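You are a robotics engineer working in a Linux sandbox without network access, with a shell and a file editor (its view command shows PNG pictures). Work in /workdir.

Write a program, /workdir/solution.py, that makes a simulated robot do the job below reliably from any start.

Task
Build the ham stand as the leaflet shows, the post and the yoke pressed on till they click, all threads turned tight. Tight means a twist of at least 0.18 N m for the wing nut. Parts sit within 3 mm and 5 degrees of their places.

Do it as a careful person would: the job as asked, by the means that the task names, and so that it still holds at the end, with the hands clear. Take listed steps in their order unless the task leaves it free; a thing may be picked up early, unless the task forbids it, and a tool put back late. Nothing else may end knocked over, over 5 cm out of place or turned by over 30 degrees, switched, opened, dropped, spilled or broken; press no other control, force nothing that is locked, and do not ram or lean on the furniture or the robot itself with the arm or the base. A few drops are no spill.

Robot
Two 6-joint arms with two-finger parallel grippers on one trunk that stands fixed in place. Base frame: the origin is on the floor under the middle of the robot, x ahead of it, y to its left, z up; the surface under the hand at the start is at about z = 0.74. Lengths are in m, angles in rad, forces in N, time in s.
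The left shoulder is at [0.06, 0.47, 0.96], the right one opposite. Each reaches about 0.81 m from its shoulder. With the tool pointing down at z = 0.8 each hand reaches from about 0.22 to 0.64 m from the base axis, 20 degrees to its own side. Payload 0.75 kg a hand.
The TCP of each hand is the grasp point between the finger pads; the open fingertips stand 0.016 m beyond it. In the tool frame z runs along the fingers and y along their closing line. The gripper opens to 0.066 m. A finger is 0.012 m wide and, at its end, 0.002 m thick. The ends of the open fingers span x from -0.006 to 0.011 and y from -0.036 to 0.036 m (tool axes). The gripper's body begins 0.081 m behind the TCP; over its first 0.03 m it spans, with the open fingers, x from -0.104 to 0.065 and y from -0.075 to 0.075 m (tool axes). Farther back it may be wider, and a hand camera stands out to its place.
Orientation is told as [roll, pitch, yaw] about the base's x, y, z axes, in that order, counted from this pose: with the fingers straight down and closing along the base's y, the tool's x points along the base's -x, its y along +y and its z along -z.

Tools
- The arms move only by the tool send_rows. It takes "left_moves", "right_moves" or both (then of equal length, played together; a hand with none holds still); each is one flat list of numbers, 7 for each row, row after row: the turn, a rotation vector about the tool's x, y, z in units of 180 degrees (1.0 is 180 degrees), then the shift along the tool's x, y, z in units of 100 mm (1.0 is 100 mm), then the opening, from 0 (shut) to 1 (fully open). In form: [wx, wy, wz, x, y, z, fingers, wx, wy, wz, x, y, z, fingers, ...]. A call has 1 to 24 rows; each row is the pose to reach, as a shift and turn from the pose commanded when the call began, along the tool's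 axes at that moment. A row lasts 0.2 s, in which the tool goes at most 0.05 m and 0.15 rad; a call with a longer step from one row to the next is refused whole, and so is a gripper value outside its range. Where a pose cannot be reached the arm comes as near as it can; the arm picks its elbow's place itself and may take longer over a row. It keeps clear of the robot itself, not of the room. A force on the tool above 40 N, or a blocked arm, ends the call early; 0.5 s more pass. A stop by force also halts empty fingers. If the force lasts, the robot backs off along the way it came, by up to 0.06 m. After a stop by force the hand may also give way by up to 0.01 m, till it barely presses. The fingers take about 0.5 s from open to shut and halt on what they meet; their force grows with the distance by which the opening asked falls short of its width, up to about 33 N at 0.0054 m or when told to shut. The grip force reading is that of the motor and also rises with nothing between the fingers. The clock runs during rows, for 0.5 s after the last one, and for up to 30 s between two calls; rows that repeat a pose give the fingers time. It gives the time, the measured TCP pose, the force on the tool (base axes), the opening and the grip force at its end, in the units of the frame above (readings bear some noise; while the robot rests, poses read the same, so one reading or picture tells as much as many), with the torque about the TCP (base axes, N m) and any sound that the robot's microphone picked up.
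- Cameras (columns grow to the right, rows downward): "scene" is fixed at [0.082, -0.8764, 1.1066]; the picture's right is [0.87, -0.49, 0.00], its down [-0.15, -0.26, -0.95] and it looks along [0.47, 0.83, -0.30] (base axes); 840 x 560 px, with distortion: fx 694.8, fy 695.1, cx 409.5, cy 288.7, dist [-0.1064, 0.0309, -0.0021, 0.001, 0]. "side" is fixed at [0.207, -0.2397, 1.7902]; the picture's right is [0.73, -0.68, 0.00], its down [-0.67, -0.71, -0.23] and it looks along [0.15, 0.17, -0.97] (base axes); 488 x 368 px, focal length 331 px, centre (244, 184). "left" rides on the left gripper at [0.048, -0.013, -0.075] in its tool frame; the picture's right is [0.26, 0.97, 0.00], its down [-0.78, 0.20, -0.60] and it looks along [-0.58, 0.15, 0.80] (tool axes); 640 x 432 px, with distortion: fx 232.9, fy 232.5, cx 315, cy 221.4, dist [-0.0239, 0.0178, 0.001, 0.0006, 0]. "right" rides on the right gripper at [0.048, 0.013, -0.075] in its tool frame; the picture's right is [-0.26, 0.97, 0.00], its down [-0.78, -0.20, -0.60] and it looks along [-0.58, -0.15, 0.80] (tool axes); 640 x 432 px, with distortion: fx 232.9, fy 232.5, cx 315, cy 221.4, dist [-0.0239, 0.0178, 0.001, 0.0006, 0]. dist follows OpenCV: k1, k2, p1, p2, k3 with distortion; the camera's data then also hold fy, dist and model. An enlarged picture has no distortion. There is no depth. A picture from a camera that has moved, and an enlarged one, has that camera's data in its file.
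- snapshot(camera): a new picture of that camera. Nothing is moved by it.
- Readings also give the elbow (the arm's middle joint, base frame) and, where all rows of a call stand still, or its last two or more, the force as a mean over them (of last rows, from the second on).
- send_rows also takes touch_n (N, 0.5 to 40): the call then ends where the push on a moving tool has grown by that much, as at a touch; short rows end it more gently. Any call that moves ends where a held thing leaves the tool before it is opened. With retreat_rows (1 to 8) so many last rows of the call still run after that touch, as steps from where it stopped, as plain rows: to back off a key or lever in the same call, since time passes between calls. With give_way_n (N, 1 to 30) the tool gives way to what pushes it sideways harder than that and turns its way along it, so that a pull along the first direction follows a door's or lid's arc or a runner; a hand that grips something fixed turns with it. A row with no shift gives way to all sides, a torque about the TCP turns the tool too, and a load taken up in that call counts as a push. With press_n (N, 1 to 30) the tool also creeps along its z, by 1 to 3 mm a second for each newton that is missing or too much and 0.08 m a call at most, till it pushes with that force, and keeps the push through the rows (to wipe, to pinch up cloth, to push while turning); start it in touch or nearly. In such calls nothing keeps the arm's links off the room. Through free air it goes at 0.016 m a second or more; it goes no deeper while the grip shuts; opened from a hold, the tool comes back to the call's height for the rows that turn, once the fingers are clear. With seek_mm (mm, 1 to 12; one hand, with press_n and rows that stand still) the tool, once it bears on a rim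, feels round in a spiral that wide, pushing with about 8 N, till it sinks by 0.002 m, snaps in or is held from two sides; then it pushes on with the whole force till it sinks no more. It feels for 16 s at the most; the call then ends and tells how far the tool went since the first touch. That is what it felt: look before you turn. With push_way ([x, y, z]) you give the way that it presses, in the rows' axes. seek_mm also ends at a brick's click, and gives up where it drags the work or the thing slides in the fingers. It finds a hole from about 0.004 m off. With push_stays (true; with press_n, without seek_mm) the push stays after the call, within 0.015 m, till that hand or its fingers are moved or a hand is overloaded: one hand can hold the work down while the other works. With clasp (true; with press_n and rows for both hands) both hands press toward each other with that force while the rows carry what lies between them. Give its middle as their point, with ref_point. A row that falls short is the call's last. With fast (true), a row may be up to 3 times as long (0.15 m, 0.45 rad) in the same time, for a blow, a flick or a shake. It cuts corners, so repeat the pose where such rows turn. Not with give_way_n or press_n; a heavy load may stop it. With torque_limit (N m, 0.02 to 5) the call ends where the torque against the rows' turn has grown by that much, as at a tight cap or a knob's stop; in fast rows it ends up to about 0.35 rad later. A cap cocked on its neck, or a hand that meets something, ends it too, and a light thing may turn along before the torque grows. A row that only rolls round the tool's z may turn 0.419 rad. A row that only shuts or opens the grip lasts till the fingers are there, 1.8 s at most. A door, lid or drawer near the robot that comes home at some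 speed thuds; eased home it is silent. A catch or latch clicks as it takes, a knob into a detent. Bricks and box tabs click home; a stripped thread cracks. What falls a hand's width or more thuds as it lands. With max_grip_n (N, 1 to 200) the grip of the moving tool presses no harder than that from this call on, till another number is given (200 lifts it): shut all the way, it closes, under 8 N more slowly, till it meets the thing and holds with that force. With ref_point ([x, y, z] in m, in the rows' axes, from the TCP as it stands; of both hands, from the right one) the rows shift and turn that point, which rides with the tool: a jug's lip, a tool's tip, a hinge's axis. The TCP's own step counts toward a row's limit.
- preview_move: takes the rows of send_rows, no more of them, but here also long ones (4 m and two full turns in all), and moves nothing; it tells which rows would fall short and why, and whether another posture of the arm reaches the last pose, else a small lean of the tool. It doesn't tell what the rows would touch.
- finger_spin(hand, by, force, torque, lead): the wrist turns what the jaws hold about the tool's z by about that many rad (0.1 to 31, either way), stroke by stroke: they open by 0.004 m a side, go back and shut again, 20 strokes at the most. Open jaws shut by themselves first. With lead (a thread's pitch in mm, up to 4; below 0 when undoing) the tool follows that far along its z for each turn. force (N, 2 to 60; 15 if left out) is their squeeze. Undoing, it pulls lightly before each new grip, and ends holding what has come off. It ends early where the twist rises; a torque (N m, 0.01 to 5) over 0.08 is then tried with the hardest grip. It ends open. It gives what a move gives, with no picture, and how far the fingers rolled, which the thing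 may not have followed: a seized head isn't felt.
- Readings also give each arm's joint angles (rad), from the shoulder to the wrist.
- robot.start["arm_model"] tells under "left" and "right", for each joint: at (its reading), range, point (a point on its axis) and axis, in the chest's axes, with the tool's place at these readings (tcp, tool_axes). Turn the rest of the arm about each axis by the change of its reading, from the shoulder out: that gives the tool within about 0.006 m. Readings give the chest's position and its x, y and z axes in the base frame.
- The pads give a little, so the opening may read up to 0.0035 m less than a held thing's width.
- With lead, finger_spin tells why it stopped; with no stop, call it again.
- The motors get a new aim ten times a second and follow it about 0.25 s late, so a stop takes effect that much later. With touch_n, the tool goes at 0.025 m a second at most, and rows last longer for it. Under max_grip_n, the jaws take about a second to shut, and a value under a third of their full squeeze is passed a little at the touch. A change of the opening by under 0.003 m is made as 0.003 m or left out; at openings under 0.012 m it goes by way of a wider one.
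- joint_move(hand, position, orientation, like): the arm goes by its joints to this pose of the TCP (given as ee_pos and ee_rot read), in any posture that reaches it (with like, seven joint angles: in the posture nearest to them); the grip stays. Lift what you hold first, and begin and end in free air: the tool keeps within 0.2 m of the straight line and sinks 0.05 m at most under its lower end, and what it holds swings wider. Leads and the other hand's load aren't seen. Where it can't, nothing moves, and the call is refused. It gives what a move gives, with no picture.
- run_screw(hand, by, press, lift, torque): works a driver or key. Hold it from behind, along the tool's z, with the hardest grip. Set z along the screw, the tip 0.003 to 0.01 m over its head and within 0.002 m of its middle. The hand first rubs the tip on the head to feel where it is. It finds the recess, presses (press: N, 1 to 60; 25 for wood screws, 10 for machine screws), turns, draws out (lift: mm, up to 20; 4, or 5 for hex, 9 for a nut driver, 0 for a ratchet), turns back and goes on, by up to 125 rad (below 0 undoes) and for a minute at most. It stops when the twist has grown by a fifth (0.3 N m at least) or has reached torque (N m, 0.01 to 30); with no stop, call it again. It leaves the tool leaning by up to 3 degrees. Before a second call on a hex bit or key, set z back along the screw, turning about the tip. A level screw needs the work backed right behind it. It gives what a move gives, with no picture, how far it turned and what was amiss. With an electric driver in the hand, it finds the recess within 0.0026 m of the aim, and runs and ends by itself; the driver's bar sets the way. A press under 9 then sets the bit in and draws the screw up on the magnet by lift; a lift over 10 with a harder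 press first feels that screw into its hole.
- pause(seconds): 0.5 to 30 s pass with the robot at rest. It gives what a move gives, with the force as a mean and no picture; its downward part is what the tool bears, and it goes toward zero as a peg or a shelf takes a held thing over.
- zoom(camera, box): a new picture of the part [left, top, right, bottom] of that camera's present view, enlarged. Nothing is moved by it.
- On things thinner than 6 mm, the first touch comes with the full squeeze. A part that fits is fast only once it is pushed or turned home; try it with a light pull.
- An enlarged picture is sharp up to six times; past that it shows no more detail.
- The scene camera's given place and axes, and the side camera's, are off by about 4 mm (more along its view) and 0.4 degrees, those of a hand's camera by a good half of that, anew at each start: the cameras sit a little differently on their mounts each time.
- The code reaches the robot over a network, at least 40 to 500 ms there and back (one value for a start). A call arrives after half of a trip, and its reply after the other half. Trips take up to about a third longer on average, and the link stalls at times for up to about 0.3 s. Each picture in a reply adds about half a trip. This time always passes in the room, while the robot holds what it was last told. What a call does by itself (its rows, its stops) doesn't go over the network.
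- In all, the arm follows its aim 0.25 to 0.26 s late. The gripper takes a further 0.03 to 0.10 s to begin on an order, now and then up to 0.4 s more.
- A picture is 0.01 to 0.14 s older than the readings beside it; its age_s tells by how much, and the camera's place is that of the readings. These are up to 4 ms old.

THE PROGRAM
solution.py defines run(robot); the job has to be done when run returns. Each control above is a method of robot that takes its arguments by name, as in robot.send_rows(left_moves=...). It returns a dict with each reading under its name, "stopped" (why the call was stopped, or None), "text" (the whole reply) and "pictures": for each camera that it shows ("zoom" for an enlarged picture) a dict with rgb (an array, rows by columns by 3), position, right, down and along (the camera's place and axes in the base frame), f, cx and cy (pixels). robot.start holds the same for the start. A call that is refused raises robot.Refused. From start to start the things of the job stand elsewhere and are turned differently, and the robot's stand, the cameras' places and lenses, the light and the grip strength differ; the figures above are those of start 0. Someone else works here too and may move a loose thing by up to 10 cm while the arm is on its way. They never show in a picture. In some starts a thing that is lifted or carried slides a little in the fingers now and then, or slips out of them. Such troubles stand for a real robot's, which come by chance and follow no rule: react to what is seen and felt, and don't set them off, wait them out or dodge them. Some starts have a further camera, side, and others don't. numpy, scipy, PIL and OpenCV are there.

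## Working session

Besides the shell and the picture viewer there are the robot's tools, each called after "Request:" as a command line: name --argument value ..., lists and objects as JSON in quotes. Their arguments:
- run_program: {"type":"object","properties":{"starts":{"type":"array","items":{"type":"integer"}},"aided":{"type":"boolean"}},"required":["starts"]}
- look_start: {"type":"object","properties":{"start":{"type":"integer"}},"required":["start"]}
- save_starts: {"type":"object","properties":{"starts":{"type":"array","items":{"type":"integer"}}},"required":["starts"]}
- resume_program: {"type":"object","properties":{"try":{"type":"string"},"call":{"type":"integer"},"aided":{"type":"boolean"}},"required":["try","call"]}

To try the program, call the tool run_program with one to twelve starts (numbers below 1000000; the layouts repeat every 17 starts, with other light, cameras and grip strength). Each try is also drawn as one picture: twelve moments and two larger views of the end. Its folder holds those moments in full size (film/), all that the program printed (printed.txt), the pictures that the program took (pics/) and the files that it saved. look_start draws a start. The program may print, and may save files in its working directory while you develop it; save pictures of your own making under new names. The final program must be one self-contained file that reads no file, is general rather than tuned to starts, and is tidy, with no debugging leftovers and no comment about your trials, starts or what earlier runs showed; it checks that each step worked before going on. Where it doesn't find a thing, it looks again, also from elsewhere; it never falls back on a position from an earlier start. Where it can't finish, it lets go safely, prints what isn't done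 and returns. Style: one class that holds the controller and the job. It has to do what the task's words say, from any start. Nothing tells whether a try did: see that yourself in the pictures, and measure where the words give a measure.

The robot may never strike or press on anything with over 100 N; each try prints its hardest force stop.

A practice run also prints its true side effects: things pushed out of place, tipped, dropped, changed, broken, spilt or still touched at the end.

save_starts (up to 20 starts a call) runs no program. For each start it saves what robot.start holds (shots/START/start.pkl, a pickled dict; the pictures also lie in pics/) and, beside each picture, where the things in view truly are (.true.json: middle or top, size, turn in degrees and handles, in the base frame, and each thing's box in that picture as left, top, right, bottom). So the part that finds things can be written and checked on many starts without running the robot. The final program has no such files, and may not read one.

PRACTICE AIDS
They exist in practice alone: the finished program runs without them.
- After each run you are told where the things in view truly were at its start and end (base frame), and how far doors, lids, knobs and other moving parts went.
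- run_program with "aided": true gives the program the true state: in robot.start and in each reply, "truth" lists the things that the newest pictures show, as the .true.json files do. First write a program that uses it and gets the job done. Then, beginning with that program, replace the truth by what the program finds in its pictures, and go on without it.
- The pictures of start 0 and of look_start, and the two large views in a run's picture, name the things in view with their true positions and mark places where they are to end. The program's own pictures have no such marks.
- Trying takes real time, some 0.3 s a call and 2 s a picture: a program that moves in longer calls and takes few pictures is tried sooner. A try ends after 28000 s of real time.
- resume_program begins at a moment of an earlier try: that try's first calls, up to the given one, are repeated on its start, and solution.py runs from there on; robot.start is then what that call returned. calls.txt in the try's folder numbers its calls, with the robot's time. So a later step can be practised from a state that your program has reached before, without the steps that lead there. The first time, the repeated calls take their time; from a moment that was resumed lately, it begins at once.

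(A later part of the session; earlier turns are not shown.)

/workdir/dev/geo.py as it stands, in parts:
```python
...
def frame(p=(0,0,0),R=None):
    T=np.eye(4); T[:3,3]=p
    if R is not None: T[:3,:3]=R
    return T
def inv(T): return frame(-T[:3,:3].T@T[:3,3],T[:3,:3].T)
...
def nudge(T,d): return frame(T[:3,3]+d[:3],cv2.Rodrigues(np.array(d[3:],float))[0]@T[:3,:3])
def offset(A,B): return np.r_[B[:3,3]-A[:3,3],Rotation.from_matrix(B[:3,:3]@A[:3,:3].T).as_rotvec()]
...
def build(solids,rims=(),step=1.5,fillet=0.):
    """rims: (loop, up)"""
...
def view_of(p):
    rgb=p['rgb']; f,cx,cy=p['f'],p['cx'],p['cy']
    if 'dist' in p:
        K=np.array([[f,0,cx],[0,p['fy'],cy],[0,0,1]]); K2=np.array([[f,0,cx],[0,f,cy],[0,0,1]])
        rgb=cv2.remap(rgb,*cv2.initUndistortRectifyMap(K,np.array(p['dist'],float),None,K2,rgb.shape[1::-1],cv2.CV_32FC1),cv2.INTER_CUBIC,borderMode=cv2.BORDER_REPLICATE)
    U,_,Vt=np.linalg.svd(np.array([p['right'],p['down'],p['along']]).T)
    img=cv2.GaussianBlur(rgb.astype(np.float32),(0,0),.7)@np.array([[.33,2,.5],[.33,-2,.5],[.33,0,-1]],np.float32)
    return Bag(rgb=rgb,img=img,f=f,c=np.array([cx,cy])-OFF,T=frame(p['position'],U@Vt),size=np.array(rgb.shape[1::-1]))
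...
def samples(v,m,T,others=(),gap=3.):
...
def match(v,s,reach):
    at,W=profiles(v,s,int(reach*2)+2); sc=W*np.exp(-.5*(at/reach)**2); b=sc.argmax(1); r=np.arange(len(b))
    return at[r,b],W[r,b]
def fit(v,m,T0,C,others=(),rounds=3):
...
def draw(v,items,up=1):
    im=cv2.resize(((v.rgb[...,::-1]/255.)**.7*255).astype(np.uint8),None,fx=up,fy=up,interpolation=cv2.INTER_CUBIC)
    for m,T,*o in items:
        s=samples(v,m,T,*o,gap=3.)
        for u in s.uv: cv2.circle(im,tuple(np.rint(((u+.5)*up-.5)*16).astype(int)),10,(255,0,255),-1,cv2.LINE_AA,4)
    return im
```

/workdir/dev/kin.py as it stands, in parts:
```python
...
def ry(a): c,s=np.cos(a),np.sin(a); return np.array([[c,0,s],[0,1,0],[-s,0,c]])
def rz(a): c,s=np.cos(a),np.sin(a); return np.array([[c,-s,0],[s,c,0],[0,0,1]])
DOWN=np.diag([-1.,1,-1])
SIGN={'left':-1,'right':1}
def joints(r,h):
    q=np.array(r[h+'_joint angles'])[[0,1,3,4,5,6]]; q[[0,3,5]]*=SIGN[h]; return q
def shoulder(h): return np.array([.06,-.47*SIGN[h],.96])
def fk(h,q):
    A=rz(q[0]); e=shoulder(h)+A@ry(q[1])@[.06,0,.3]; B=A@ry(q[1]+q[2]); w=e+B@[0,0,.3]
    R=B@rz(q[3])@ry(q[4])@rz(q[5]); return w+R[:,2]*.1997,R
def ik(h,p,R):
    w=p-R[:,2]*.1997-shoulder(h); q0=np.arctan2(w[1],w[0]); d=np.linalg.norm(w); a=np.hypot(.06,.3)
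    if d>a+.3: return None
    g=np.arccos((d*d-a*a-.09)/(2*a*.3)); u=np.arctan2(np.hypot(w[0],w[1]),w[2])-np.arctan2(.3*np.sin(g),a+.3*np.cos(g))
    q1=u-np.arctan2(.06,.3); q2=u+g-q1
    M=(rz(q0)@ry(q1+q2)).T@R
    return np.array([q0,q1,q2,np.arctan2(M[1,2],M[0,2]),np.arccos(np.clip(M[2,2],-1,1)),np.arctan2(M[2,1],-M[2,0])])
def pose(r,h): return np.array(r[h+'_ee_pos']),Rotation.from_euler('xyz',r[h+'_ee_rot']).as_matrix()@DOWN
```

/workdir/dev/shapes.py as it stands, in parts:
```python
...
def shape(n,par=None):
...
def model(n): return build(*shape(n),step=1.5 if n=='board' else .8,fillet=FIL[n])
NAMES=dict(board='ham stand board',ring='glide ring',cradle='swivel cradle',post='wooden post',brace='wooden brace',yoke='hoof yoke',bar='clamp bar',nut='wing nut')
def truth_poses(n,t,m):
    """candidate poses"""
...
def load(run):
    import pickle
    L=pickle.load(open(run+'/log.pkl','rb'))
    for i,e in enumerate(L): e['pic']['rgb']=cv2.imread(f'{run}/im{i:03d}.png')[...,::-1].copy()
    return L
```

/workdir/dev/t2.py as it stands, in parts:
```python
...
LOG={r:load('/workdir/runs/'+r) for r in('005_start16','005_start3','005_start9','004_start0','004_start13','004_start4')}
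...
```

```bash
cd /workdir/dev; cat > t4.py <<'EOF'
from t2 import *
def mount(h):
    s=SIGN[h]; a=np.array([-.578,-.1525*s,.8017]); a/=np.linalg.norm(a); r=np.cross([0,0,1.],a); r/=np.linalg.norm(r); r*=np.sign(r[1])
    return frame([.048,.013*s,-.075],np.c_[r,np.cross(a,r),a])
F=dict(xa=8.5,xb=-1.5,zt=16,y0=0,ty=1,zm=-38,xc=24,yi=3,ym=19,xd=-12,zb=-55,xe=-15,yb=3.5,yo=24,kx=23,kz=-52,kr=8,ky=24)
def fshape(p,gap):
    p=Bag(**p); a=np.arange(16)*np.pi/8
    S=[np.array([(p.xa,p.y0,p.zt),(p.xb,p.y0,p.zt),(p.xa,p.y0+p.ty,p.zt),(p.xb,p.y0+p.ty,p.zt),(p.xc,p.y0+p.yi*(p.zt-p.zm)/54,p.zm),(p.xc,p.ym,p.zm),(p.xe,p.y0+p.yi*(p.zt-p.zb)/54,p.zb),(p.xe,p.yo,p.zb),(p.xc,p.y0+p.yi*(p.zt-p.zb)/54,p.zb),(p.xc,p.yo,p.zb)]),
       np.array([(p.kx+p.kr*np.cos(t),y,p.kz+p.kr*np.sin(t)) for t in a for y in(p.yb,p.ky)]),
       np.array([(x,y,z) for x in(-14,21) for y in(3.6,24.5) for z in(-54,-85)])]
    return [(V+[0,gap*500,0])*[1,s,1] for s in(-1,1) for V in S]
O=[]
for s in range(17):
    st=pickle.load(open(f'../shots/{s}/start.pkl','rb'))
    for h in SIGN: O.append(Bag(v=view_of(st['pictures'][h]),h=h,gap=st[h+'_finger_gap'],id=(s,h)))
for r in LOG:
    for e in LOG[r]:
        if e['tag'][1]=='finger' and e['r'][e['tag'][0]+'_finger_gap']>.01: h=e['tag'][0]; O.append(Bag(v=view_of(e['pic']),h=h,gap=e['r'][h+'_finger_gap'],id=(int(r.split('t')[-1]),h)))
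C=np.diag([.0025]*3+[.004]*3)**2; keys=list(F); x0=np.array([F[k] for k in keys],float); x=x0.copy(); sig=np.array([.1 if k=='zt' else 2. for k in keys])
Tm={}
for o in O:
    o.v.T=frame(np.zeros(3),mount(o.h)[:3,:3]); o.T0=frame(-mount(o.h)[:3,3])
    if o.id not in Tm: Tm[o.id]=fit(o.v,build(fshape(F,o.gap),step=.6),o.T0,C).T
for it in range(16):
    A=np.diag(1/sig**2); b=-(x-x0)/sig**2; cache={}; acc={}
    for o in O:
        g=round(o.gap,4)
        if g not in cache:
            m=build(fshape(F,g),step=.6); cache[g]=m,np.array([(np.concatenate(fshape({**F,k:F[k]+.01},g))/1e3-m.V)/.01 for k in keys])
        m,dV=cache[g]; T=Tm[o.id]; s=samples(o.v,m,T); reach=max(1.2,o.v.f/100*1.5*.8**it); r,w=match(o.v,s,reach); w=w/(1+(r/reach)**2)**2/reach**2*.1*(m.P[s.k,2]>-.056)
        u=m.u[s.k][None,:,None]; Jp=np.einsum('knd,nd->nk',(dV[:,m.i[s.k]]*(1-u)+dV[:,m.j[s.k]]*u)@T[:3,:3].T,s.J[:,:3])
        a=acc.setdefault(o.id,[np.linalg.inv(C),0,-np.linalg.inv(C)@offset(o.T0,T)]); a[0]=a[0]+(s.J.T*w)@s.J; a[1]=a[1]+(s.J.T*w)@Jp; a[2]=a[2]+(s.J.T*w)@r
        A+=(Jp.T*w)@Jp; b+=(Jp.T*w)@r; o.sc=np.mean(match(o.v,s,1.2)[1]*np.exp(-.5*match(o.v,s,1.2)[0]**2))
    for H,B,g in acc.values(): Hi=np.linalg.inv(H); A-=B.T@Hi@B; b-=B.T@Hi@g
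    d=np.linalg.solve(A,b); x+=d; F.update(zip(keys,map(float,x)))
    for k,(H,B,g) in acc.items(): Tm[k]=nudge(Tm[k],np.linalg.solve(H,g-B@d))
    if it in(5,10):
        m=build(fshape(F,.0659),step=.6)
        for o in O[:34]: Tm[o.id]=fit(o.v,m,o.T0,C).T
print(' '.join('%s=%.2f'%kv for kv in F.items())); print(np.round([o.sc for o in O],2))
E=np.array([offset(frame(),Tm[o.id]@inv(o.T0)) for o in O[:34]])*1e3; print(E[::2].mean(0).round(2),E[1::2].mean(0).round(2),E.std(0).round(2))
ims=[draw(o.v,[(build(fshape(F,o.gap),step=.6),Tm[o.id])]) for o in(O[0],O[5],O[35],O[36],O[37],O[41])]
cv2.imwrite('/workdir/pics/a.png',np.vstack([np.hstack([i[:430] for i in ims[k*3:k*3+3]]) for k in range(2)]))
EOF
python3 t4.py
```

```text
xa=9.14 xb=-0.77 zt=15.87 y0=0.37 ty=1.72 zm=-38.21 xc=20.62 yi=4.28 ym=23.56 xd=-12.00 zb=-52.95 xe=-22.25 yb=3.44 yo=23.93 kx=21.42 kz=-52.25 kr=7.97 ky=25.39
[0.43 0.47 0.45 0.42 0.45 0.44 0.44 0.44 0.47 0.46 0.44 0.42 0.41 0.44
 0.45 0.44 0.3  0.45 0.41 0.33 0.47 0.44 0.41 0.45 0.48 0.47 0.45 0.45
 0.44 0.46 0.43 0.47 0.43 0.44 0.46 0.77 0.44 0.5  0.45 0.74 0.41 0.55
 0.45 0.63 0.43 0.52 0.46 0.74 0.42 0.51 0.41 0.49 0.15 0.13 0.33 0.3
 0.11 0.08]
[-0.4  -0.34  0.8  -1.21  0.17  0.74] [-0.67  0.77  2.45  1.35 -0.   -0.73] [1.44 1.4  2.07 2.06 1.06 2.73]
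```

View /workdir/pics/a.png

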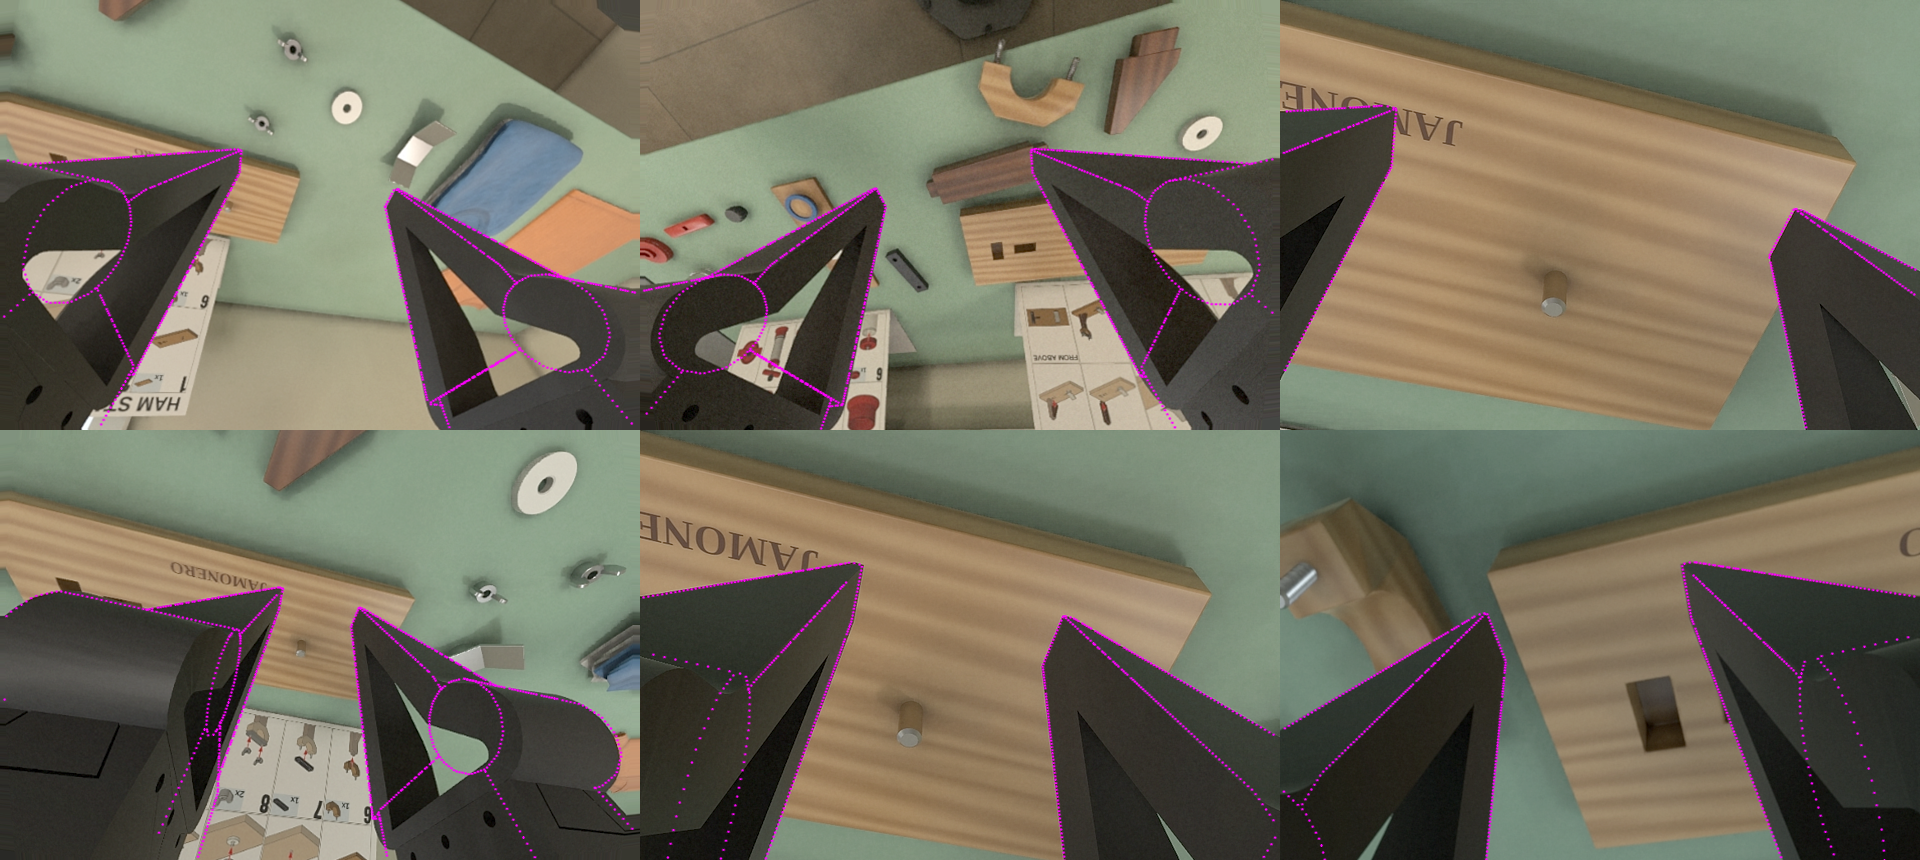

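```bash
cd /workdir/dev; cat >> shapes.py <<'EOF'
def mount(h):
    s=SIGN[h]; a=np.array([-.578,-.1525*s,.8017]); a/=np.linalg.norm(a); r=np.cross([0,0,1.],a); r/=np.linalg.norm(r); r*=np.sign(r[1])
    return frame([.048,.013*s,-.075],np.c_[r,np.cross(a,r),a])
def fingers(gap):
    blade=[(8.6,.37,17.5),(-1.3,.37,17.5),(8.6,2.1,17.5),(-1.3,2.1,17.5),(20.1,4.65,-36.6),(20.1,23.6,-36.6),(-22.8,5.8,-51.4),(-22.8,23.9,-51.4),(20.1,5.8,-51.4),(20.1,23.9,-51.4)]
    a=np.arange(12)*np.pi/6
    S=[np.array(blade),np.array([(21+8.5*np.cos(t),y,-50.6+8.5*np.sin(t)) for t in a for y in(4.5,25.4)]),np.array([(x,y,z) for x in(-22,20) for y in(5.8,24.5) for z in(-51,-85)])]
    return [(V+[0,gap*500,0])*[1,s,1] for s in(-1,1) for V in S]
EOF
cat > t5.py <<'EOF'
from shapes import *
import pickle
m=model('board'); fm=build(fingers(.0659),step=.6); out={}
for run in('004_start0','004_start13','004_start4'):
    L=load('/workdir/runs/'+run); t=[x for x in L[0]['r']['truth'] if x['name']==NAMES['board']][0]; B=truth_poses('board',t,m)[0]
    f=fit(view_of(L[0]['pic']),m,B,np.diag([.006]*3+[.006,.006,.012])**2)
    for h in SIGN:
        rows=[]; ms=[]
        for e in L:
            if e['tag'][:2]!=(h,'cal'): continue
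            v=view_of(e['pic']); tool=v.T@inv(mount(h))
            g=fit(v,fm,tool,np.diag([.0025]*3+[.004]*3)**2); ms.append(offset(frame(),inv(tool)@g.T))
            A=np.eye(6); A[:3,3:]=-np.cross(np.eye(3),B[:3,3]-tool[:3,3]); C=A@np.diag([.01]*3+[.055]*3)**2@A.T
            f=fit(v,m,B,C,[(fm.planes,g.T,.001)],4)
            if f is None or f.score<.6 or f.n<100: continue
            true=B@inv(f.T)@g.T; sd=np.sqrt(np.diag(np.linalg.inv(f.H+np.eye(6))))
            rows.append((tool,true,joints(e['r'],h),f.score,sd,e['tag'][2:],e['r'][h+'_force']))
        out[run,h]=rows; E=np.array([offset(r[0],r[1]) for r in rows])*np.r_[[1e3]*3,[57.3]*3]
        print(run,h,len(rows),'mount',(np.median(ms,0)*1e3).round(1),(np.std(ms,0)*1e3).round(1)); print('   err mean',E.mean(0).round(1),'sd',E.std(0).round(1))
pickle.dump(out,open('cal.pkl','wb'))
EOF
python3 t5.py
cat > t6.py <<'EOF'
from shapes import *
import pickle
np.set_printoptions(linewidth=200,suppress=True)
from scipy.optimize import least_squares
out=pickle.load(open('cal.pkl','rb'))
def chain(h,q):
    S=shoulder(h); A=rz(q[0]); e=S+A@ry(q[1])@[.06,0,.3]; B=A@ry(q[1]+q[2]); w=e+B@[0,0,.3]; C=B@rz(q[3]); R=C@ry(q[4])@rz(q[5])
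    ax=np.array([[0,0,1],A[:,1],A[:,1],B[:,2],C[:,1],R[:,2]]); pt=np.array([S,S,e,w,w,w]); p=w+R[:,2]*.1997
    M=[(1,(S+e)/2,.8),(2,(e+w)/2,.7),(5,w+R[:,2]*.08,.85)]
    tau=np.array([sum(m*ax[j]@np.cross(c-pt[j],[0,0,-9.81]) for k,c,m in M if k>=j) for j in range(6)])
    return np.r_[np.cross(ax,p-pt).T,ax.T],tau
W=np.r_[[1e3]*3,[200]*3]
for key,rows in out.items():
    h=key[1]; D=[]
    for tool,true,q,sc,sd,tg,F in rows:
        q=ik(h,tool[:3,3],tool[:3,:3]) if q[4]>0 else q
        J,tau=chain(h,q); e=offset(tool,true); D.append((J,tau,e,tool[:3,:3],q))
    print(key)
    for name,basis in dict(off=lambda J,t,R,q:J,grav=lambda J,t,R,q:np.c_[J,(J*t)[:,1:5]],
        tool=lambda J,t,R,q:np.c_[J,(J*t)[:,1:5],np.r_[R,0*R],np.r_[0*R,R],np.eye(6)],
        sin=lambda J,t,R,q:np.c_[J,(J*t)[:,1:5],np.r_[R,0*R],np.r_[0*R,R],np.eye(6),J*np.sin(q),J*np.cos(q)]).items():
        A=np.concatenate([basis(J,t,R,q)*W[:,None] for J,t,e,R,q in D]); b=np.concatenate([d[2]*W for d in D]); w=np.ones(len(b))
        for _ in range(8): x=np.linalg.solve((A.T*w)@A+np.eye(A.shape[1])/.03**2,(A.T*w)@b); r=b-A@x; w=np.repeat(1/(1+(r.reshape(-1,6)**2).mean(1)/9),6)
        print('  ',name,'res',(np.median(abs(r.reshape(-1,6)/W),0)*1.48*np.r_[[1e3]*3,[57.3]*3]).round(2),(x[:10]*57.3).round(2))
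EOF
python3 t6.py
```

```text
004_start0 left 30 mount [ 0.4  0.4 -1.6 -4.9  5.2  0.6] [0.1 0.1 0.4 1.2 1.6 1.9]
   err mean [ 1.4 -3.1 -8.6  3.   0.6  2.5] sd [4.1 2.3 5.3 2.1 2.8 1.5]
004_start0 right 30 mount [-2.5  0.1  2.1  1.8  2.7 -2. ] [0.1 0.  0.2 0.8 0.8 0.7]
   err mean [ 0.1  4.6 -3.9 -2.8 -1.4  1. ] sd [5.5 1.9 5.3 0.9 1.7 0.8]
004_start13 left 30 mount [-2.  -1.5  0.8 -3.   3.2  2.9] [0.1 0.1 0.3 1.2 1.3 1.1]
   err mean [ 1.5  1.4  0.2 -2.2  1.9  2.8] sd [2.3 1.7 2.2 0.4 0.6 0.4]
004_start13 right 30 mount [ 0.4 -1.1  3.6  4.3  5.2 -0.7] [0.1 0.1 0.4 1.3 2.3 2.1]
   err mean [-0.1 -1.1 -3.4 -1.2  0.2  0.9] sd [1.5 1.7 1.3 0.4 0.3 0.5]
004_start4 left 30 mount [ 0.7 -1.2 -2.6 -2.1  4.3  3.6] [0.1 0.1 0.3 1.7 1.6 1.5]
   err mean [ 2.1  0.2 -1.2 -0.9  1.3  1.3] sd [4.6 2.4 2.9 0.6 1.3 0.3]
004_start4 right 30 mount [-0.4  0.1  1.7  2.1  3.7 -0.9] [0.1 0.1 0.2 1.3 1.8 1.8]
   err mean [-2.5  2.  -1.9 -0.7 -0.3  0.6] sd [1.9 1.1 1.4 0.4 0.5 0.2]
('004_start0', 'left')
   off res [1.54 3.3  2.66 0.49 0.36 0.39] [-1.53  1.66 -1.48  5.61  1.09 -6.73]
   grav res [1.62 2.84 2.61 0.48 0.36 0.28] [-1.56  2.08 -2.11  5.72  0.88 -6.77 -0.06  0.17 -0.95  0.81]
   tool res [1.26 0.67 1.69 0.19 0.25 0.16] [-1.91  0.89  0.32  5.    0.62 -3.7   0.   -0.02  0.31  0.34]
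   sin res [1.07 0.73 1.64 0.2  0.26 0.16] [-2.2   0.76 -0.45  4.79  0.62 -3.68  0.14  0.06  0.09  0.66]
('004_start0', 'right')
   off res [2.09 1.58 1.23 0.45 0.71 0.4 ] [ 1.47  0.61 -0.38 -3.83 -0.23  1.11]
   grav res [2.3  1.59 1.14 0.41 0.75 0.42] [ 1.47  0.92 -0.53 -3.83 -0.2   1.1  -0.04  0.03 -0.05 -0.04]
   tool res [0.61 0.54 0.61 0.13 0.15 0.08] [ 0.69 -0.24  0.33 -3.47 -0.08  0.28  0.02 -0.07  0.33  0.2 ]
   sin res [0.53 0.6  0.36 0.09 0.14 0.08] [ 0.5  -0.63  0.27 -3.48  0.14  0.31  0.09 -0.09  0.03  0.49]
('004_start13', 'left')
   off res [1.46 0.88 1.1  0.22 0.43 0.12] [ 0.71 -0.11  0.39 -2.18 -0.4  -1.82]
   grav res [1.61 0.76 1.04 0.23 0.47 0.13] [ 0.73 -0.08  0.95 -2.24 -0.35 -1.79 -0.   -0.16  0.35 -0.15]
   tool res [0.88 0.65 0.74 0.17 0.28 0.1 ] [ 0.49  0.24  0.73 -1.83 -0.26 -0.6  -0.01 -0.21  0.19  0.13]
   sin res [0.91 0.59 0.63 0.15 0.22 0.1 ] [ 0.46  0.03  1.18 -1.72 -0.05 -0.6   0.1  -0.28  0.6   0.67]
('004_start13', 'right')
   off res [1.26 1.66 1.29 0.2  0.29 0.17] [ 0.06  0.54 -0.31 -0.71  0.91 -0.61]
   grav res [1.02 1.53 0.76 0.24 0.27 0.21] [ 0.07  0.92 -0.15 -0.73  0.9  -0.63 -0.05 -0.06 -0.34  0.46]
   tool res [0.6  0.47 0.42 0.11 0.14 0.1 ] [ 0.2   0.24  0.48 -0.48  0.86 -0.14 -0.01 -0.09  0.    0.3 ]
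   sin res [0.6  0.41 0.55 0.14 0.12 0.12] [ 0.08 -0.11  0.3  -0.39  0.72 -0.15 -0.03 -0.03  0.22  0.37]
('004_start4', 'left')
   off res [1.15 1.45 0.83 0.42 0.34 0.41] [ 0.17  0.31 -0.15 -0.53  0.13 -1.57]
   grav res [1.19 1.5  1.05 0.42 0.29 0.39] [ 0.18  0.66  0.56 -0.55  0.14 -1.54 -0.05 -0.21  0.1   0.31]
   tool res [1.37 0.88 1.22 0.24 0.28 0.14] [-0.68 -0.06  0.62 -0.18  0.14 -0.95  0.01 -0.2   0.12  0.25]
   sin res [1.2  0.98 1.04 0.2  0.33 0.13] [-1.36 -0.67  0.73 -0.5  -0.09 -0.95  0.2  -0.29  0.05 -0.11]
('004_start4', 'right')
   off res [2.03 1.61 0.92 0.35 0.46 0.35] [ 0.39  0.17 -0.   -0.46  0.23 -0.46]
   grav res [2.09 1.47 0.83 0.34 0.44 0.37] [ 0.39  0.14 -0.34 -0.45  0.25 -0.46  0.    0.09  0.17 -0.11]
   tool res [0.43 0.41 0.94 0.12 0.14 0.1 ] [-0.29  0.31 -0.52 -0.43  0.41 -0.69 -0.02  0.08  0.08 -0.11]
   sin res [0.47 0.27 0.86 0.16 0.13 0.1 ] [-0.24  0.19  0.   -0.52  0.12 -0.7   0.09 -0.01  0.42  0.08]
```

```bash
cd /workdir; cat > solution.py <<'EOF'
import sys; sys.path.insert(0,'/workdir/dev')
import numpy as np
from geo import *
np.set_printoptions(suppress=True,linewidth=200)
def run(robot):
    h='right'
    r=robot.joint_move(hand=h,position=[.43,-.13,.85],orientation=[0,0,0]); T0=frame([.43,-.13,.85],DOWN); cmd=np.zeros(6)
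    def show(tag):
        e=offset(T0,frame(*pose(r,h))); print(tag,r['clock'],'cmd',(cmd*1e3).round(1)[:3],'at',(e*1e3).round(1),r[h+'_force'],r['stopped'] or '')
    show('jm')
    for k in range(4): r=robot.pause(seconds=.5*2**k); show('pause')
    def step(d,n=1,hold=0,g=0,**k):
        nonlocal r
        d=np.array(d)/1e3; cmd[:3]+=d; rows=[]
        for i in list(range(1,n+1))+[n]*hold: rows+=[0,0,0]+list(DOWN@d*10*i/n)+[g]
        r=robot.send_rows(right_moves=rows,**k); show('step')
    for ax in range(3):
        for s in(1,1,1,1,1,1,-1,-1,-1,-2,-2,-2): step(np.eye(3)[ax]*s)
        r=robot.pause(seconds=2); show('pause')
    step([0,0,-80],4); r=robot.pause(seconds=1); show('pause')
    step([0,0,-30],10,touch_n=4); print(r['text'].replace('\n',' | ')[-700:]); r=robot.pause(seconds=1); show('pause')
    step([0,0,0],8,press_n=5); print(r['text'].replace('\n',' | ')[-300:]);r=robot.pause(seconds=1); show('pause')
    step([0,0,0],16,press_n=20); r=robot.pause(seconds=1); show('pause')
    step([0,0,10],2);r=robot.pause(seconds=1); show('pause')
    step([0,0,0],8,press_n=12,seek_mm=4); print(r['text'].replace('\n',' | ')[-400:]);r=robot.pause(seconds=1); show('pause')
    step([0,0,40],2)
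EOF
```

```text
(no output)
```

Request:
run_program --starts '[0]' --aided true

```text
start 0: the program ran to its end; ended at 86 s after 57 calls; force stops 0; side effects: none; picture: runs/006_start0/film.png
truly, at the start (base frame, m): ham stand board middle [0.568, -0.052, 0.764], turned -89.0 degrees; glide ring middle [0.367, 0.166, 0.744], turned 39.0 degrees; swivel cradle middle [0.387, 0.295, 0.76], turned -95.0 degrees; wooden brace middle [0.326, -0.08, 0.749], turned -104.0 degrees; clamp bar middle [0.288, -0.294, 0.747], turned -1.0 degrees; wooden post middle [0.4, -0.295, 0.754], turned -118.0 degrees; hoof yoke middle [0.55, -0.368, 0.776], turned -77.0 degrees; wing nut middle [0.329, 0.076, 0.751], turned 80.0 degrees; wing nut middle [0.425, 0.06, 0.751], turned 73.0 degrees; star disc middle [0.46, -0.54, 0.761], turned 90.0 degrees; sealing ring middle [0.375, -0.54, 0.76], turned 90.0 degrees; disc board middle [0.46, -0.54, 0.749], turned -90.0 degrees; ribbon disc middle [0.545, -0.54, 0.761], turned 90.0 degrees; leaflet middle [0.773, -0.162, 0.873], turned -91.0 degrees
truly, at the end (base frame, m): ham stand board middle [0.568, -0.052, 0.764], turned -89.0 degrees; glide ring middle [0.367, 0.166, 0.744], turned 39.0 degrees; swivel cradle middle [0.387, 0.295, 0.76], turned -95.0 degrees; wooden brace middle [0.326, -0.08, 0.749], turned -104.0 degrees; clamp bar middle [0.288, -0.294, 0.747], turned -1.0 degrees; wooden post middle [0.4, -0.295, 0.754], turned -118.0 degrees; hoof yoke middle [0.55, -0.368, 0.776], turned -77.0 degrees; wing nut middle [0.329, 0.076, 0.751], turned 80.0 degrees; wing nut middle [0.425, 0.06, 0.751], turned 73.0 degrees; leaflet middle [0.773, -0.162, 0.873], turned -91.0 degrees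; sealing ring middle [0.375, -0.54, 0.76], turned 90.0 degrees; star disc middle [0.46, -0.54, 0.761], turned 90.0 degrees; disc board middle [0.46, -0.54, 0.749], turned -90.0 degrees; ribbon disc middle [0.545, -0.54, 0.761], turned 90.0 degrees
] stopped in row 4 (right hand): the force on the tool changed by as much as was asked; the commanded pose now lies on the row's line, as far along as the tool got
0, 1.646, 0.927] | left_elbow: [0.165, 0.3281, 1.2101] | right_ee_pos: [0.4234, -0.1342, 0.7568] | right_ee_rot: [-0.01, 0.012, 0.002] | right_force: [0.1, -0.2, 0.9] | right_ft_torque: [0.2, -0.08, 0.01] | right_finger_gap: 0.0 | right_grip_force: 24.9 | right_joint angles: [0.745, 0.782, 0.0, 1.408, 0.0, 0.969, 0.744] | right_elbow: [0.2459, -0.2979, 1.1311] | right joints allow a turn about the tool's z of: [2.269, -3.665] | chest position: [-0.0, 0.0001, 0.9601] | chest axes: [[1.0, 0.0, 0.0], [0.0, 1.0, 0.0], [0.0, 0.0, 1.0]] | stopped in row 4 (right hand): the force on the tool changed by as much as was asked; the commanded pose now lies on the row's line, as far along as the tool got
pause 54.7 cmd [  -3.   -3. -113.] at [ -7.2  -5.1 -93.2 -14.   14.    1.1] [6.4, 6.6, -0.8] 
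step 56.9 cmd [  -3.   -3. -113.] at [ -7.1  -5.1 -93.3 -14.   12.    2.1] [3.0, 2.7, 9.4] 
 24.6 | right_joint angles: [0.745, 0.782, 0.0, 1.41, -0.002, 0.969, 0.744] | right_elbow: [0.2459, -0.2979, 1.1311] | right joints allow a turn about the tool's z of: [2.269, -3.665] | chest position: [-0.0002, 0.0001, 0.9601] | chest axes: [[1.0, 0.0, 0.0002], [0.0, 1.0, 0.0], [-0.0002, 0.0, 1.0]]
pause 58.5 cmd [  -3.   -3. -113.] at [ -7.1  -5.1 -93.3 -14.   12.    2.1] [1.6, 1.9, 8.3] 
step 62.3 cmd [  -3.   -3. -113.] at [ -7.   -5.1 -93.5 -12.   10.    2.1] [-4.6, -5.1, 21.4] 
pause 63.9 cmd [  -3.   -3. -113.] at [ -7.   -5.1 -93.5 -12.   10.    2.1] [-5.0, -4.8, 21.9] 
step 64.9 cmd [  -3.   -3. -103.] at [ -7.1  -5.1 -93.3 -12.   10.    3.1] [-0.8, 0.5, 10.0] 
pause 66.5 cmd [  -3.   -3. -103.] at [ -7.1  -5.2 -93.3 -12.   10.    3.1] [0.6, -0.4, 9.2] 
step 83.3 cmd [  -3.   -3. -103.] at [ -6.5  -6.  -92.9  25.9 -30.1  -4.6] [1.7, 0.9, 9.7] 
ht_finger_gap: 0.0 | right_grip_force: 24.6 | right_joint angles: [0.744, 0.749, 0.0, 1.477, 0.0, 0.878, 0.747] | right_elbow: [0.242, -0.3021, 1.1389] | right joints allow a turn about the tool's z of: [2.269, -3.665] | the right tool went since the first touch: [0.0, -0.0002, 0.0003] | chest position: [-0.0, 0.0002, 0.9601] | chest axes: [[1.0, 0.0, 0.0], [0.0, 1.0, -0.0002], [0.0, 0.0002, 1.0]]
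pause 85.0 cmd [  -3.   -3. -103.] at [ -6.6  -6.1 -92.9  25.9 -28.1  -4.6] [2.9, 2.6, 9.5] 
step 86.0 cmd [ -3.  -3. -63.] at [-19.9 -18.6 -79.4 -26.   26.    0.3] [6.8, 7.3, -5.6]
```

```bash
cd /workdir; cat runs/006*/printed.txt | tr -s ' '
```

```text
jm 1.2 cmd [0. 0. 0.] at [ -5.3 -5.3 -8.7 -18.1 22.9 7.2] [-7.9, -7.7, 1.0] 
pause 2.4 cmd [0. 0. 0.] at [ -4.8 -5. -9. -18.1 21. 5.2] [-6.5, -7.3, 1.5] 
pause 4.0 cmd [0. 0. 0.] at [ -4.7 -4.8 -8.9 -16.1 21. 5.2] [-8.3, -8.1, 1.4] 
pause 6.5 cmd [0. 0. 0.] at [ -4.4 -4.5 -8.8 -16.1 21. 5.2] [-5.4, -5.7, 0.9] 
pause 11.2 cmd [0. 0. 0.] at [ -3.9 -3.9 -8.6 -16. 19. 5.2] [-5.8, -5.2, 1.3] 
step 12.5 cmd [1. 0. 0.] at [ -3.5 -3.7 -8.6 -17. 21. 2.2] [-9.2, -8.4, 1.2] 
step 13.3 cmd [2. 0. 0.] at [ -3.4 -3.5 -8.4 -17. 21. 2.2] [-8.8, -7.8, 0.0] 
step 14.1 cmd [3. 0. 0.] at [ -2.6 -3. -8.6 -17. 21. 2.2] [-8.1, -7.7, 1.6] 
step 14.9 cmd [4. 0. 0.] at [ -2.1 -2.6 -8.6 -17. 21. 2.2] [-8.6, -8.3, -0.6] 
step 15.7 cmd [5. 0. 0.] at [ -1.3 -1.9 -8.5 -17. 21. 2.2] [-9.1, -7.7, 0.2] 
step 16.5 cmd [6. 0. 0.] at [ -0.4 -1.1 -8.6 -17. 21. 4.2] [-10.2, -7.6, 0.5] 
step 17.3 cmd [5. 0. 0.] at [ -0.2 -1.1 -8.6 -17. 21. 4.2] [-3.3, -3.0, 1.0] 
step 18.1 cmd [4. 0. 0.] at [ -0.2 -1.2 -8.6 -17. 21. 2.2] [-2.3, -1.9, 1.4] 
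step 18.9 cmd [3. 0. 0.] at [ 0.2 -1.2 -8.9 -16. 19. 2.2] [3.5, 4.8, 1.0] 
step 19.7 cmd [1. 0. 0.] at [ -1.2 -2.2 -11.1 -17. 21. 2.2] [5.5, 4.9, 0.4] 
step 20.6 cmd [-1. 0. 0.] at [ -2.3 -3.1 -13. -21. 23. 2.2] [7.7, 4.9, -1.2] 
step 21.4 cmd [-3. 0. 0.] at [ -4. -4.8 -15.5 -24. 28. 2.3] [9.3, 7.6, -1.6] 
pause 24.0 cmd [-3. 0. 0.] at [ -4.3 -4.8 -15.4 -24. 28. 2.3] [7.3, 7.3, -2.2] 
step 24.8 cmd [-3. 1. 0.] at [ -4.4 -4.8 -15.4 -24. 28. 2.3] [6.4, 4.2, -0.9] 
step 25.6 cmd [-3. 2. 0.] at [ -5.1 -3.9 -15.4 -24. 28. 0.3] [3.2, 1.8, -1.6] 
step 26.4 cmd [-3. 3. 0.] at [ -5.5 -3.9 -15.3 -26. 28. 0.4] [-3.1, -3.9, -2.7] 
step 27.2 cmd [-3. 4. 0.] at [ -5.7 -3.1 -14.4 -24. 28. 0.3] [-4.7, -5.4, -1.7] 
step 28.0 cmd [-3. 5. 0.] at [ -5.6 -2.1 -13.4 -24. 26. 0.3] [-4.9, -6.4, -0.9] 
step 28.8 cmd [-3. 6. 0.] at [ -5.1 -0.7 -12.2 -21. 25. 0.3] [-6.2, -7.4, -0.9] 
step 29.6 cmd [-3. 5. 0.] at [ -5.1 -0.6 -12.1 -21. 25. 0.3] [-2.8, -4.4, 0.6] 
step 30.4 cmd [-3. 4. 0.] at [ -5. -0.5 -12.1 -21. 23. 0.2] [0.3, -0.9, -0.6] 
step 31.2 cmd [-3. 3. 0.] at [ -4.9 -0.3 -12.1 -21. 23. 0.2] [3.8, 2.8, 0.0] 
step 32.0 cmd [-3. 1. 0.] at [ -5.6 -1. -13.2 -21. 25. 0.3] [6.9, 6.5, -0.9] 
step 32.9 cmd [-3. -1. 0.] at [ -7.4 -2.7 -16. -26. 28. 0.4] [8.9, 7.8, -1.8] 
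step 33.7 cmd [-3. -3. 0.] at [ -8.4 -3.8 -17.6 -28. 30. 0.4] [9.9, 9.2, -2.5] 
pause 36.3 cmd [-3. -3. 0.] at [ -8.5 -4.3 -17.4 -28. 30. 2.4] [9.1, 9.0, -2.2] 
step 37.1 cmd [-3. -3. 1.] at [ -8.9 -4.7 -17.2 -28. 31. 2.4] [9.2, 10.1, -3.8] 
step 37.9 cmd [-3. -3. 2.] at [ -9. -5. -17.1 -30. 31. 2.5] [5.6, 6.2, -3.4] 
step 38.7 cmd [-3. -3. 3.] at [ -9. -5. -15.8 -28. 31. 2.4] [6.6, 8.0, -4.1] 
step 39.5 cmd [-3. -3. 4.] at [ -9.2 -5.5 -14.9 -30. 31. 2.5] [5.9, 6.7, -3.7] 
step 40.3 cmd [-3. -3. 5.] at [ -9.2 -5.6 -14.8 -30. 31. 2.5] [4.5, 6.6, -3.8] 
step 41.1 cmd [-3. -3. 6.] at [ -9.6 -6. -14.5 -31. 33. 2.5] [4.7, 6.4, -5.0] 
step 41.9 cmd [-3. -3. 5.] at [ -9.2 -6.3 -13.8 -30. 33. 2.5] [5.8, 6.3, -2.9] 
step 42.7 cmd [-3. -3. 4.] at [ -9.1 -6.2 -13.7 -30. 33. 2.5] [5.4, 5.4, -3.4] 
step 43.5 cmd [-3. -3. 3.] at [ -8.8 -6. -13.6 -28. 31. 2.4] [4.8, 5.5, -3.1] 
step 44.3 cmd [-3. -3. 1.] at [ -8.4 -5.2 -13.7 -27. 28. 2.4] [3.2, 5.0, -1.3] 
step 45.1 cmd [-3. -3. -1.] at [ -7.5 -4.7 -13.7 -23. 25. 2.3] [4.2, 5.7, -0.5] 
step 46.1 cmd [-3. -3. -3.] at [ -7.1 -4. -14.1 -19. 21. 2.2] [5.5, 5.3, 0.1] 
pause 48.7 cmd [-3. -3. -3.] at [ -7.1 -4.2 -15.2 -19. 21. 2.2] [4.4, 5.7, -0.6] 
step 50.1 cmd [ -3. -3. -83.] at [ -6.3 -3.8 -86.7 -9. 11. 2. ] [0.8, 2.4, 2.3] 
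pause 51.7 cmd [ -3. -3. -83.] at [ -6.5 -4.1 -88.1 -10. 12. 2.1] [-0.8, 0.6, 2.9] 
step 53.1 cmd [ -3. -3. -113.] at [ -6.6 -4.2 -93.2 -10. 12. 2.1] [0.1, -0.2, 0.9] stopped in row 4 (right hand): the force on the tool changed by as much as was asked; the commanded pose now lies on the row's line, as far along as the tool got
0, 1.646, 0.927] | left_elbow: [0.165, 0.3281, 1.2101] | right_ee_pos: [0.4234, -0.1342, 0.7568] | right_ee_rot: [-0.01, 0.012, 0.002] | right_force: [0.1, -0.2, 0.9] | right_ft_torque: [0.2, -0.08, 0.01] | right_finger_gap: 0.0 | right_grip_force: 24.9 | right_joint angles: [0.745, 0.782, 0.0, 1.408, 0.0, 0.969, 0.744] | right_elbow: [0.2459, -0.2979, 1.1311] | right joints allow a turn about the tool's z of: [2.269, -3.665] | chest position: [-0.0, 0.0001, 0.9601] | chest axes: [[1.0, 0.0, 0.0], [0.0, 1.0, 0.0], [0.0, 0.0, 1.0]] | stopped in row 4 (right hand): the force on the tool changed by as much as was asked; the commanded pose now lies on the row's line, as far along as the tool got
pause 54.7 cmd [ -3. -3. -113.] at [ -7.2 -5.1 -93.2 -14. 14. 1.1] [6.4, 6.6, -0.8] 
step 56.9 cmd [ -3. -3. -113.] at [ -7.1 -5.1 -93.3 -14. 12. 2.1] [3.0, 2.7, 9.4] 
 24.6 | right_joint angles: [0.745, 0.782, 0.0, 1.41, -0.002, 0.969, 0.744] | right_elbow: [0.2459, -0.2979, 1.1311] | right joints allow a turn about the tool's z of: [2.269, -3.665] | chest position: [-0.0002, 0.0001, 0.9601] | chest axes: [[1.0, 0.0, 0.0002], [0.0, 1.0, 0.0], [-0.0002, 0.0, 1.0]]
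pause 58.5 cmd [ -3. -3. -113.] at [ -7.1 -5.1 -93.3 -14. 12. 2.1] [1.6, 1.9, 8.3] 
step 62.3 cmd [ -3. -3. -113.] at [ -7. -5.1 -93.5 -12. 10. 2.1] [-4.6, -5.1, 21.4] 
pause 63.9 cmd [ -3. -3. -113.] at [ -7. -5.1 -93.5 -12. 10. 2.1] [-5.0, -4.8, 21.9] 
step 64.9 cmd [ -3. -3. -103.] at [ -7.1 -5.1 -93.3 -12. 10. 3.1] [-0.8, 0.5, 10.0] 
pause 66.5 cmd [ -3. -3. -103.] at [ -7.1 -5.2 -93.3 -12. 10. 3.1] [0.6, -0.4, 9.2] 
step 83.3 cmd [ -3. -3. -103.] at [ -6.5 -6. -92.9 25.9 -30.1 -4.6] [1.7, 0.9, 9.7] 
ht_finger_gap: 0.0 | right_grip_force: 24.6 | right_joint angles: [0.744, 0.749, 0.0, 1.477, 0.0, 0.878, 0.747] | right_elbow: [0.242, -0.3021, 1.1389] | right joints allow a turn about the tool's z of: [2.269, -3.665] | the right tool went since the first touch: [0.0, -0.0002, 0.0003] | chest position: [-0.0, 0.0002, 0.9601] | chest axes: [[1.0, 0.0, 0.0], [0.0, 1.0, -0.0002], [0.0, 0.0002, 1.0]]
pause 85.0 cmd [ -3. -3. -103.] at [ -6.6 -6.1 -92.9 25.9 -28.1 -4.6] [2.9, 2.6, 9.5] 
step 86.0 cmd [ -3. -3. -63.] at [-19.9 -18.6 -79.4 -26. 26. 0.3] [6.8, 7.3, -5.6] 
```

```bash
cd /workdir; cat > solution.py <<'EOF'
import sys; sys.path.insert(0,'/workdir/dev')
import numpy as np, pickle
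from geo import *
def run(robot):
    rng=np.random.default_rng(0); log=[]; cmd={}; Q={}
    for h in SIGN:
        p=np.array([.36,-.3*SIGN[h],1.0]); r=robot.joint_move(hand=h,position=list(p),orientation=[0,0,0]); cmd[h]=frame(p,DOWN); Q[h]=ik(h,p,DOWN)
    def go(G,n,hold=0):
        a={}
        for h in SIGN:
            rows=[]
            for k in list(range(1,n+1))+[n]*hold:
                T=frame(*fk(h,Q[h]+(G[h]-Q[h])*k/n)); D=inv(cmd[h])@T
                rows+=list(Rotation.from_matrix(D[:3,:3]).as_rotvec()/np.pi)+list(D[:3,3]*10)+[1]
            a[h+'_moves']=rows
        r=robot.send_rows(**a)
        for h in SIGN: cmd[h]=frame(*fk(h,G[h]))
        log.append((dict(Q),dict(G),n,hold,{k:v for k,v in r.items() if k not in('pictures','truth')})); Q.update(G)
        if r['stopped']: print(r['stopped'])
    for c in range(7):
        C={}
        for h in SIGN:
            while True:
                p=np.array([rng.uniform(.3,.55),-SIGN[h]*rng.uniform(.17,.35),rng.uniform(.95,1.05)])
                R=Rotation.from_rotvec(np.r_[rng.uniform(-.6,.6,2),0]).as_matrix()@rz(rng.uniform(-1,1))@DOWN; q=ik(h,p,R)
                if q is not None and q[2]>.6 and .5<q[4]<1.9 and abs(q[3])<1.2: break
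            C[h]=q
        go(C,20)
        for k in range(12):
            go({h:C[h]+rng.choice([-1,1],6)*rng.uniform(.02,.06,6) for h in SIGN},4)
            if k%4==3: go(dict(Q),1,8)
    pickle.dump(log,open('log.pkl','wb'))
EOF
cat > dev/t7.py <<'EOF'
from geo import *
import pickle,glob
np.set_printoptions(linewidth=200,suppress=True)
def chain(h,q):
    S=shoulder(h); A=rz(q[0]); e=S+A@ry(q[1])@[.06,0,.3]; B=A@ry(q[1]+q[2]); w=e+B@[0,0,.3]; C=B@rz(q[3]); R=C@ry(q[4])@rz(q[5])
    ax=np.array([[0,0,1],A[:,1],A[:,1],B[:,2],C[:,1],R[:,2]]); pt=np.array([S,S,e,w,w,w]); p=w+R[:,2]*.1997
    M=[(1,(S+e)/2,.8),(2,(e+w)/2,.7),(5,w+R[:,2]*.08,.85)]
    tau=np.array([sum(m*ax[j]@np.cross(c-pt[j],[0,0,-9.81]) for k,c,m in M if k>=j) for j in range(6)])
    return np.r_[np.cross(ax,p-pt).T,ax.T],tau
for f in sorted(glob.glob('../runs/007*/log.pkl')):
    L=pickle.load(open(f,'rb'))
    for h in SIGN:
        D=[]; prev=None
        for Q,G,n,hold,r in L:
            q=ik(h,*pose(r,h)); J,t=chain(h,q)
            if prev is not None: D.append((G[h]-q,q-prev,t,J.T@np.r_[r[h+'_force'],r[h+'_ft_torque']],[hold]*6,q-joints(r,h)))
            prev=q
        D=np.array(D); print(f,h,'q-joints',(D[:,5].mean(0)*1e3).round(1),(D[:,5].std(0)*1e3).round(1))
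        for j in range(6):
            e,dq,t,tm,hold,_=D[:,:,j].T; k=(abs(dq)>.01)&(hold==0); s=np.sign(dq)
            A=np.c_[np.ones(len(e)),s,t-t.mean(),s*(abs(t)-abs(t).mean())]; x=np.linalg.solve(A[k].T@A[k]+1e-6*np.eye(4),A[k].T@e[k]); res=e[k]-A[k]@x
            y=np.linalg.lstsq(A[:,:1]*[0,1]+np.c_[e,0*e],tm,rcond=None)[0]; i=np.flatnonzero(hold>0); i=i[k[i-1]]
            print('  j%d bias %.1f dead %.1f grav %.2f load %.2f res %.1f | tau %.2f kp %.1f t0 %.2f res %.1f | creep %.1f'%(j,*(x*1e3),res.std()*1e3,t.mean(),-y[0],y[1],(tm-y[0]*e-y[1]).std()/abs(y[0])*1e3,np.mean(dq[i]*s[i-1])*1e3))
EOF
```

```text
(no output)
```

Request:
run_program --starts '[0,7]' --aided true

```text
start 0: the program ran to its end; ended at 206 s after 114 calls; force stops 0; side effects: none; picture: runs/007_start0/film.png
truly, at the start (base frame, m): ham stand board middle [0.568, -0.052, 0.764], turned -89.0 degrees; glide ring middle [0.367, 0.166, 0.744], turned 39.0 degrees; swivel cradle middle [0.387, 0.295, 0.76], turned -95.0 degrees; wooden brace middle [0.326, -0.08, 0.749], turned -104.0 degrees; clamp bar middle [0.288, -0.294, 0.747], turned -1.0 degrees; wooden post middle [0.4, -0.295, 0.754], turned -118.0 degrees; hoof yoke middle [0.55, -0.368, 0.776], turned -77.0 degrees; wing nut middle [0.329, 0.076, 0.751], turned 80.0 degrees; wing nut middle [0.425, 0.06, 0.751], turned 73.0 degrees; star disc middle [0.46, -0.54, 0.761], turned 90.0 degrees; sealing ring middle [0.375, -0.54, 0.76], turned 90.0 degrees; disc board middle [0.46, -0.54, 0.749], turned -90.0 degrees; ribbon disc middle [0.545, -0.54, 0.761], turned 90.0 degrees; leaflet middle [0.773, -0.162, 0.873], turned -91.0 degrees
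truly, at the end (base frame, m): ham stand board middle [0.568, -0.052, 0.764], turned -89.0 degrees; glide ring middle [0.367, 0.166, 0.744], turned 39.0 degrees; swivel cradle middle [0.387, 0.295, 0.76], turned -95.0 degrees; wooden brace middle [0.326, -0.08, 0.749], turned -104.0 degrees; clamp bar middle [0.288, -0.294, 0.747], turned -1.0 degrees; wooden post middle [0.4, -0.295, 0.754], turned -118.0 degrees; hoof yoke middle [0.55, -0.368, 0.776], turned -77.0 degrees; wing nut middle [0.329, 0.076, 0.751], turned 80.0 degrees; wing nut middle [0.425, 0.06, 0.751], turned 73.0 degrees; ribbon disc middle [0.545, -0.54, 0.761], turned 90.0 degrees; folded blue t-shirt middle [0.4, 0.475, 0.771], turned -89.0 degrees; star disc middle [0.46, -0.54, 0.761], turned 90.0 degrees; disc board middle [0.46, -0.54, 0.749], turned -90.0 degrees; folded white t-shirt middle [0.41, 0.479, 0.75], turned -91.0 degrees; sealing ring middle [0.375, -0.54, 0.76], turned 90.0 degrees; leaflet middle [0.773, -0.162, 0.873], turned -91.0 degrees

start 7: the program ran to its end; ended at 211 s after 114 calls; force stops 0; side effects: none; picture: runs/007_start7/film.png
truly, at the start (base frame, m): ham stand board middle [0.588, -0.108, 0.764], turned -83.0 degrees; glide ring middle [0.537, 0.186, 0.744], turned 70.0 degrees; swivel cradle middle [0.402, 0.113, 0.76], turned 158.0 degrees; wooden brace middle [0.415, -0.047, 0.749], turned -87.0 degrees; clamp bar middle [0.386, -0.368, 0.747], turned -33.0 degrees; wooden post middle [0.397, -0.185, 0.754], turned -82.0 degrees; hoof yoke middle [0.677, -0.412, 0.756], turned -88.0 degrees; wing nut middle [0.419, 0.2, 0.751], turned 175.0 degrees; wing nut middle [0.414, 0.326, 0.751], turned 163.0 degrees
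truly, at the end (base frame, m): ham stand board middle [0.588, -0.108, 0.764], turned -83.0 degrees; glide ring middle [0.537, 0.186, 0.744], turned 70.0 degrees; swivel cradle middle [0.402, 0.113, 0.76], turned 158.0 degrees; wooden brace middle [0.415, -0.047, 0.749], turned -87.0 degrees; clamp bar middle [0.386, -0.368, 0.747], turned -33.0 degrees; wooden post middle [0.397, -0.185, 0.754], turned -82.0 degrees; hoof yoke middle [0.677, -0.412, 0.756], turned -88.0 degrees; wing nut middle [0.419, 0.2, 0.751], turned 175.0 degrees; wing nut middle [0.414, 0.326, 0.751], turned 163.0 degrees; folded blue t-shirt middle [0.45, 0.475, 0.771], turned -89.0 degrees; star disc middle [0.51, -0.54, 0.761], turned 90.0 degrees; ribbon disc middle [0.595, -0.54, 0.761], turned 90.0 degrees; disc board middle [0.51, -0.54, 0.749], turned -90.0 degrees; folded white t-shirt middle [0.46, 0.479, 0.75], turned -91.0 degrees; sealing ring middle [0.425, -0.54, 0.76], turned 90.0 degrees; handle knob middle [0.415, -0.67, 0.749], turned 90.0 degrees
```

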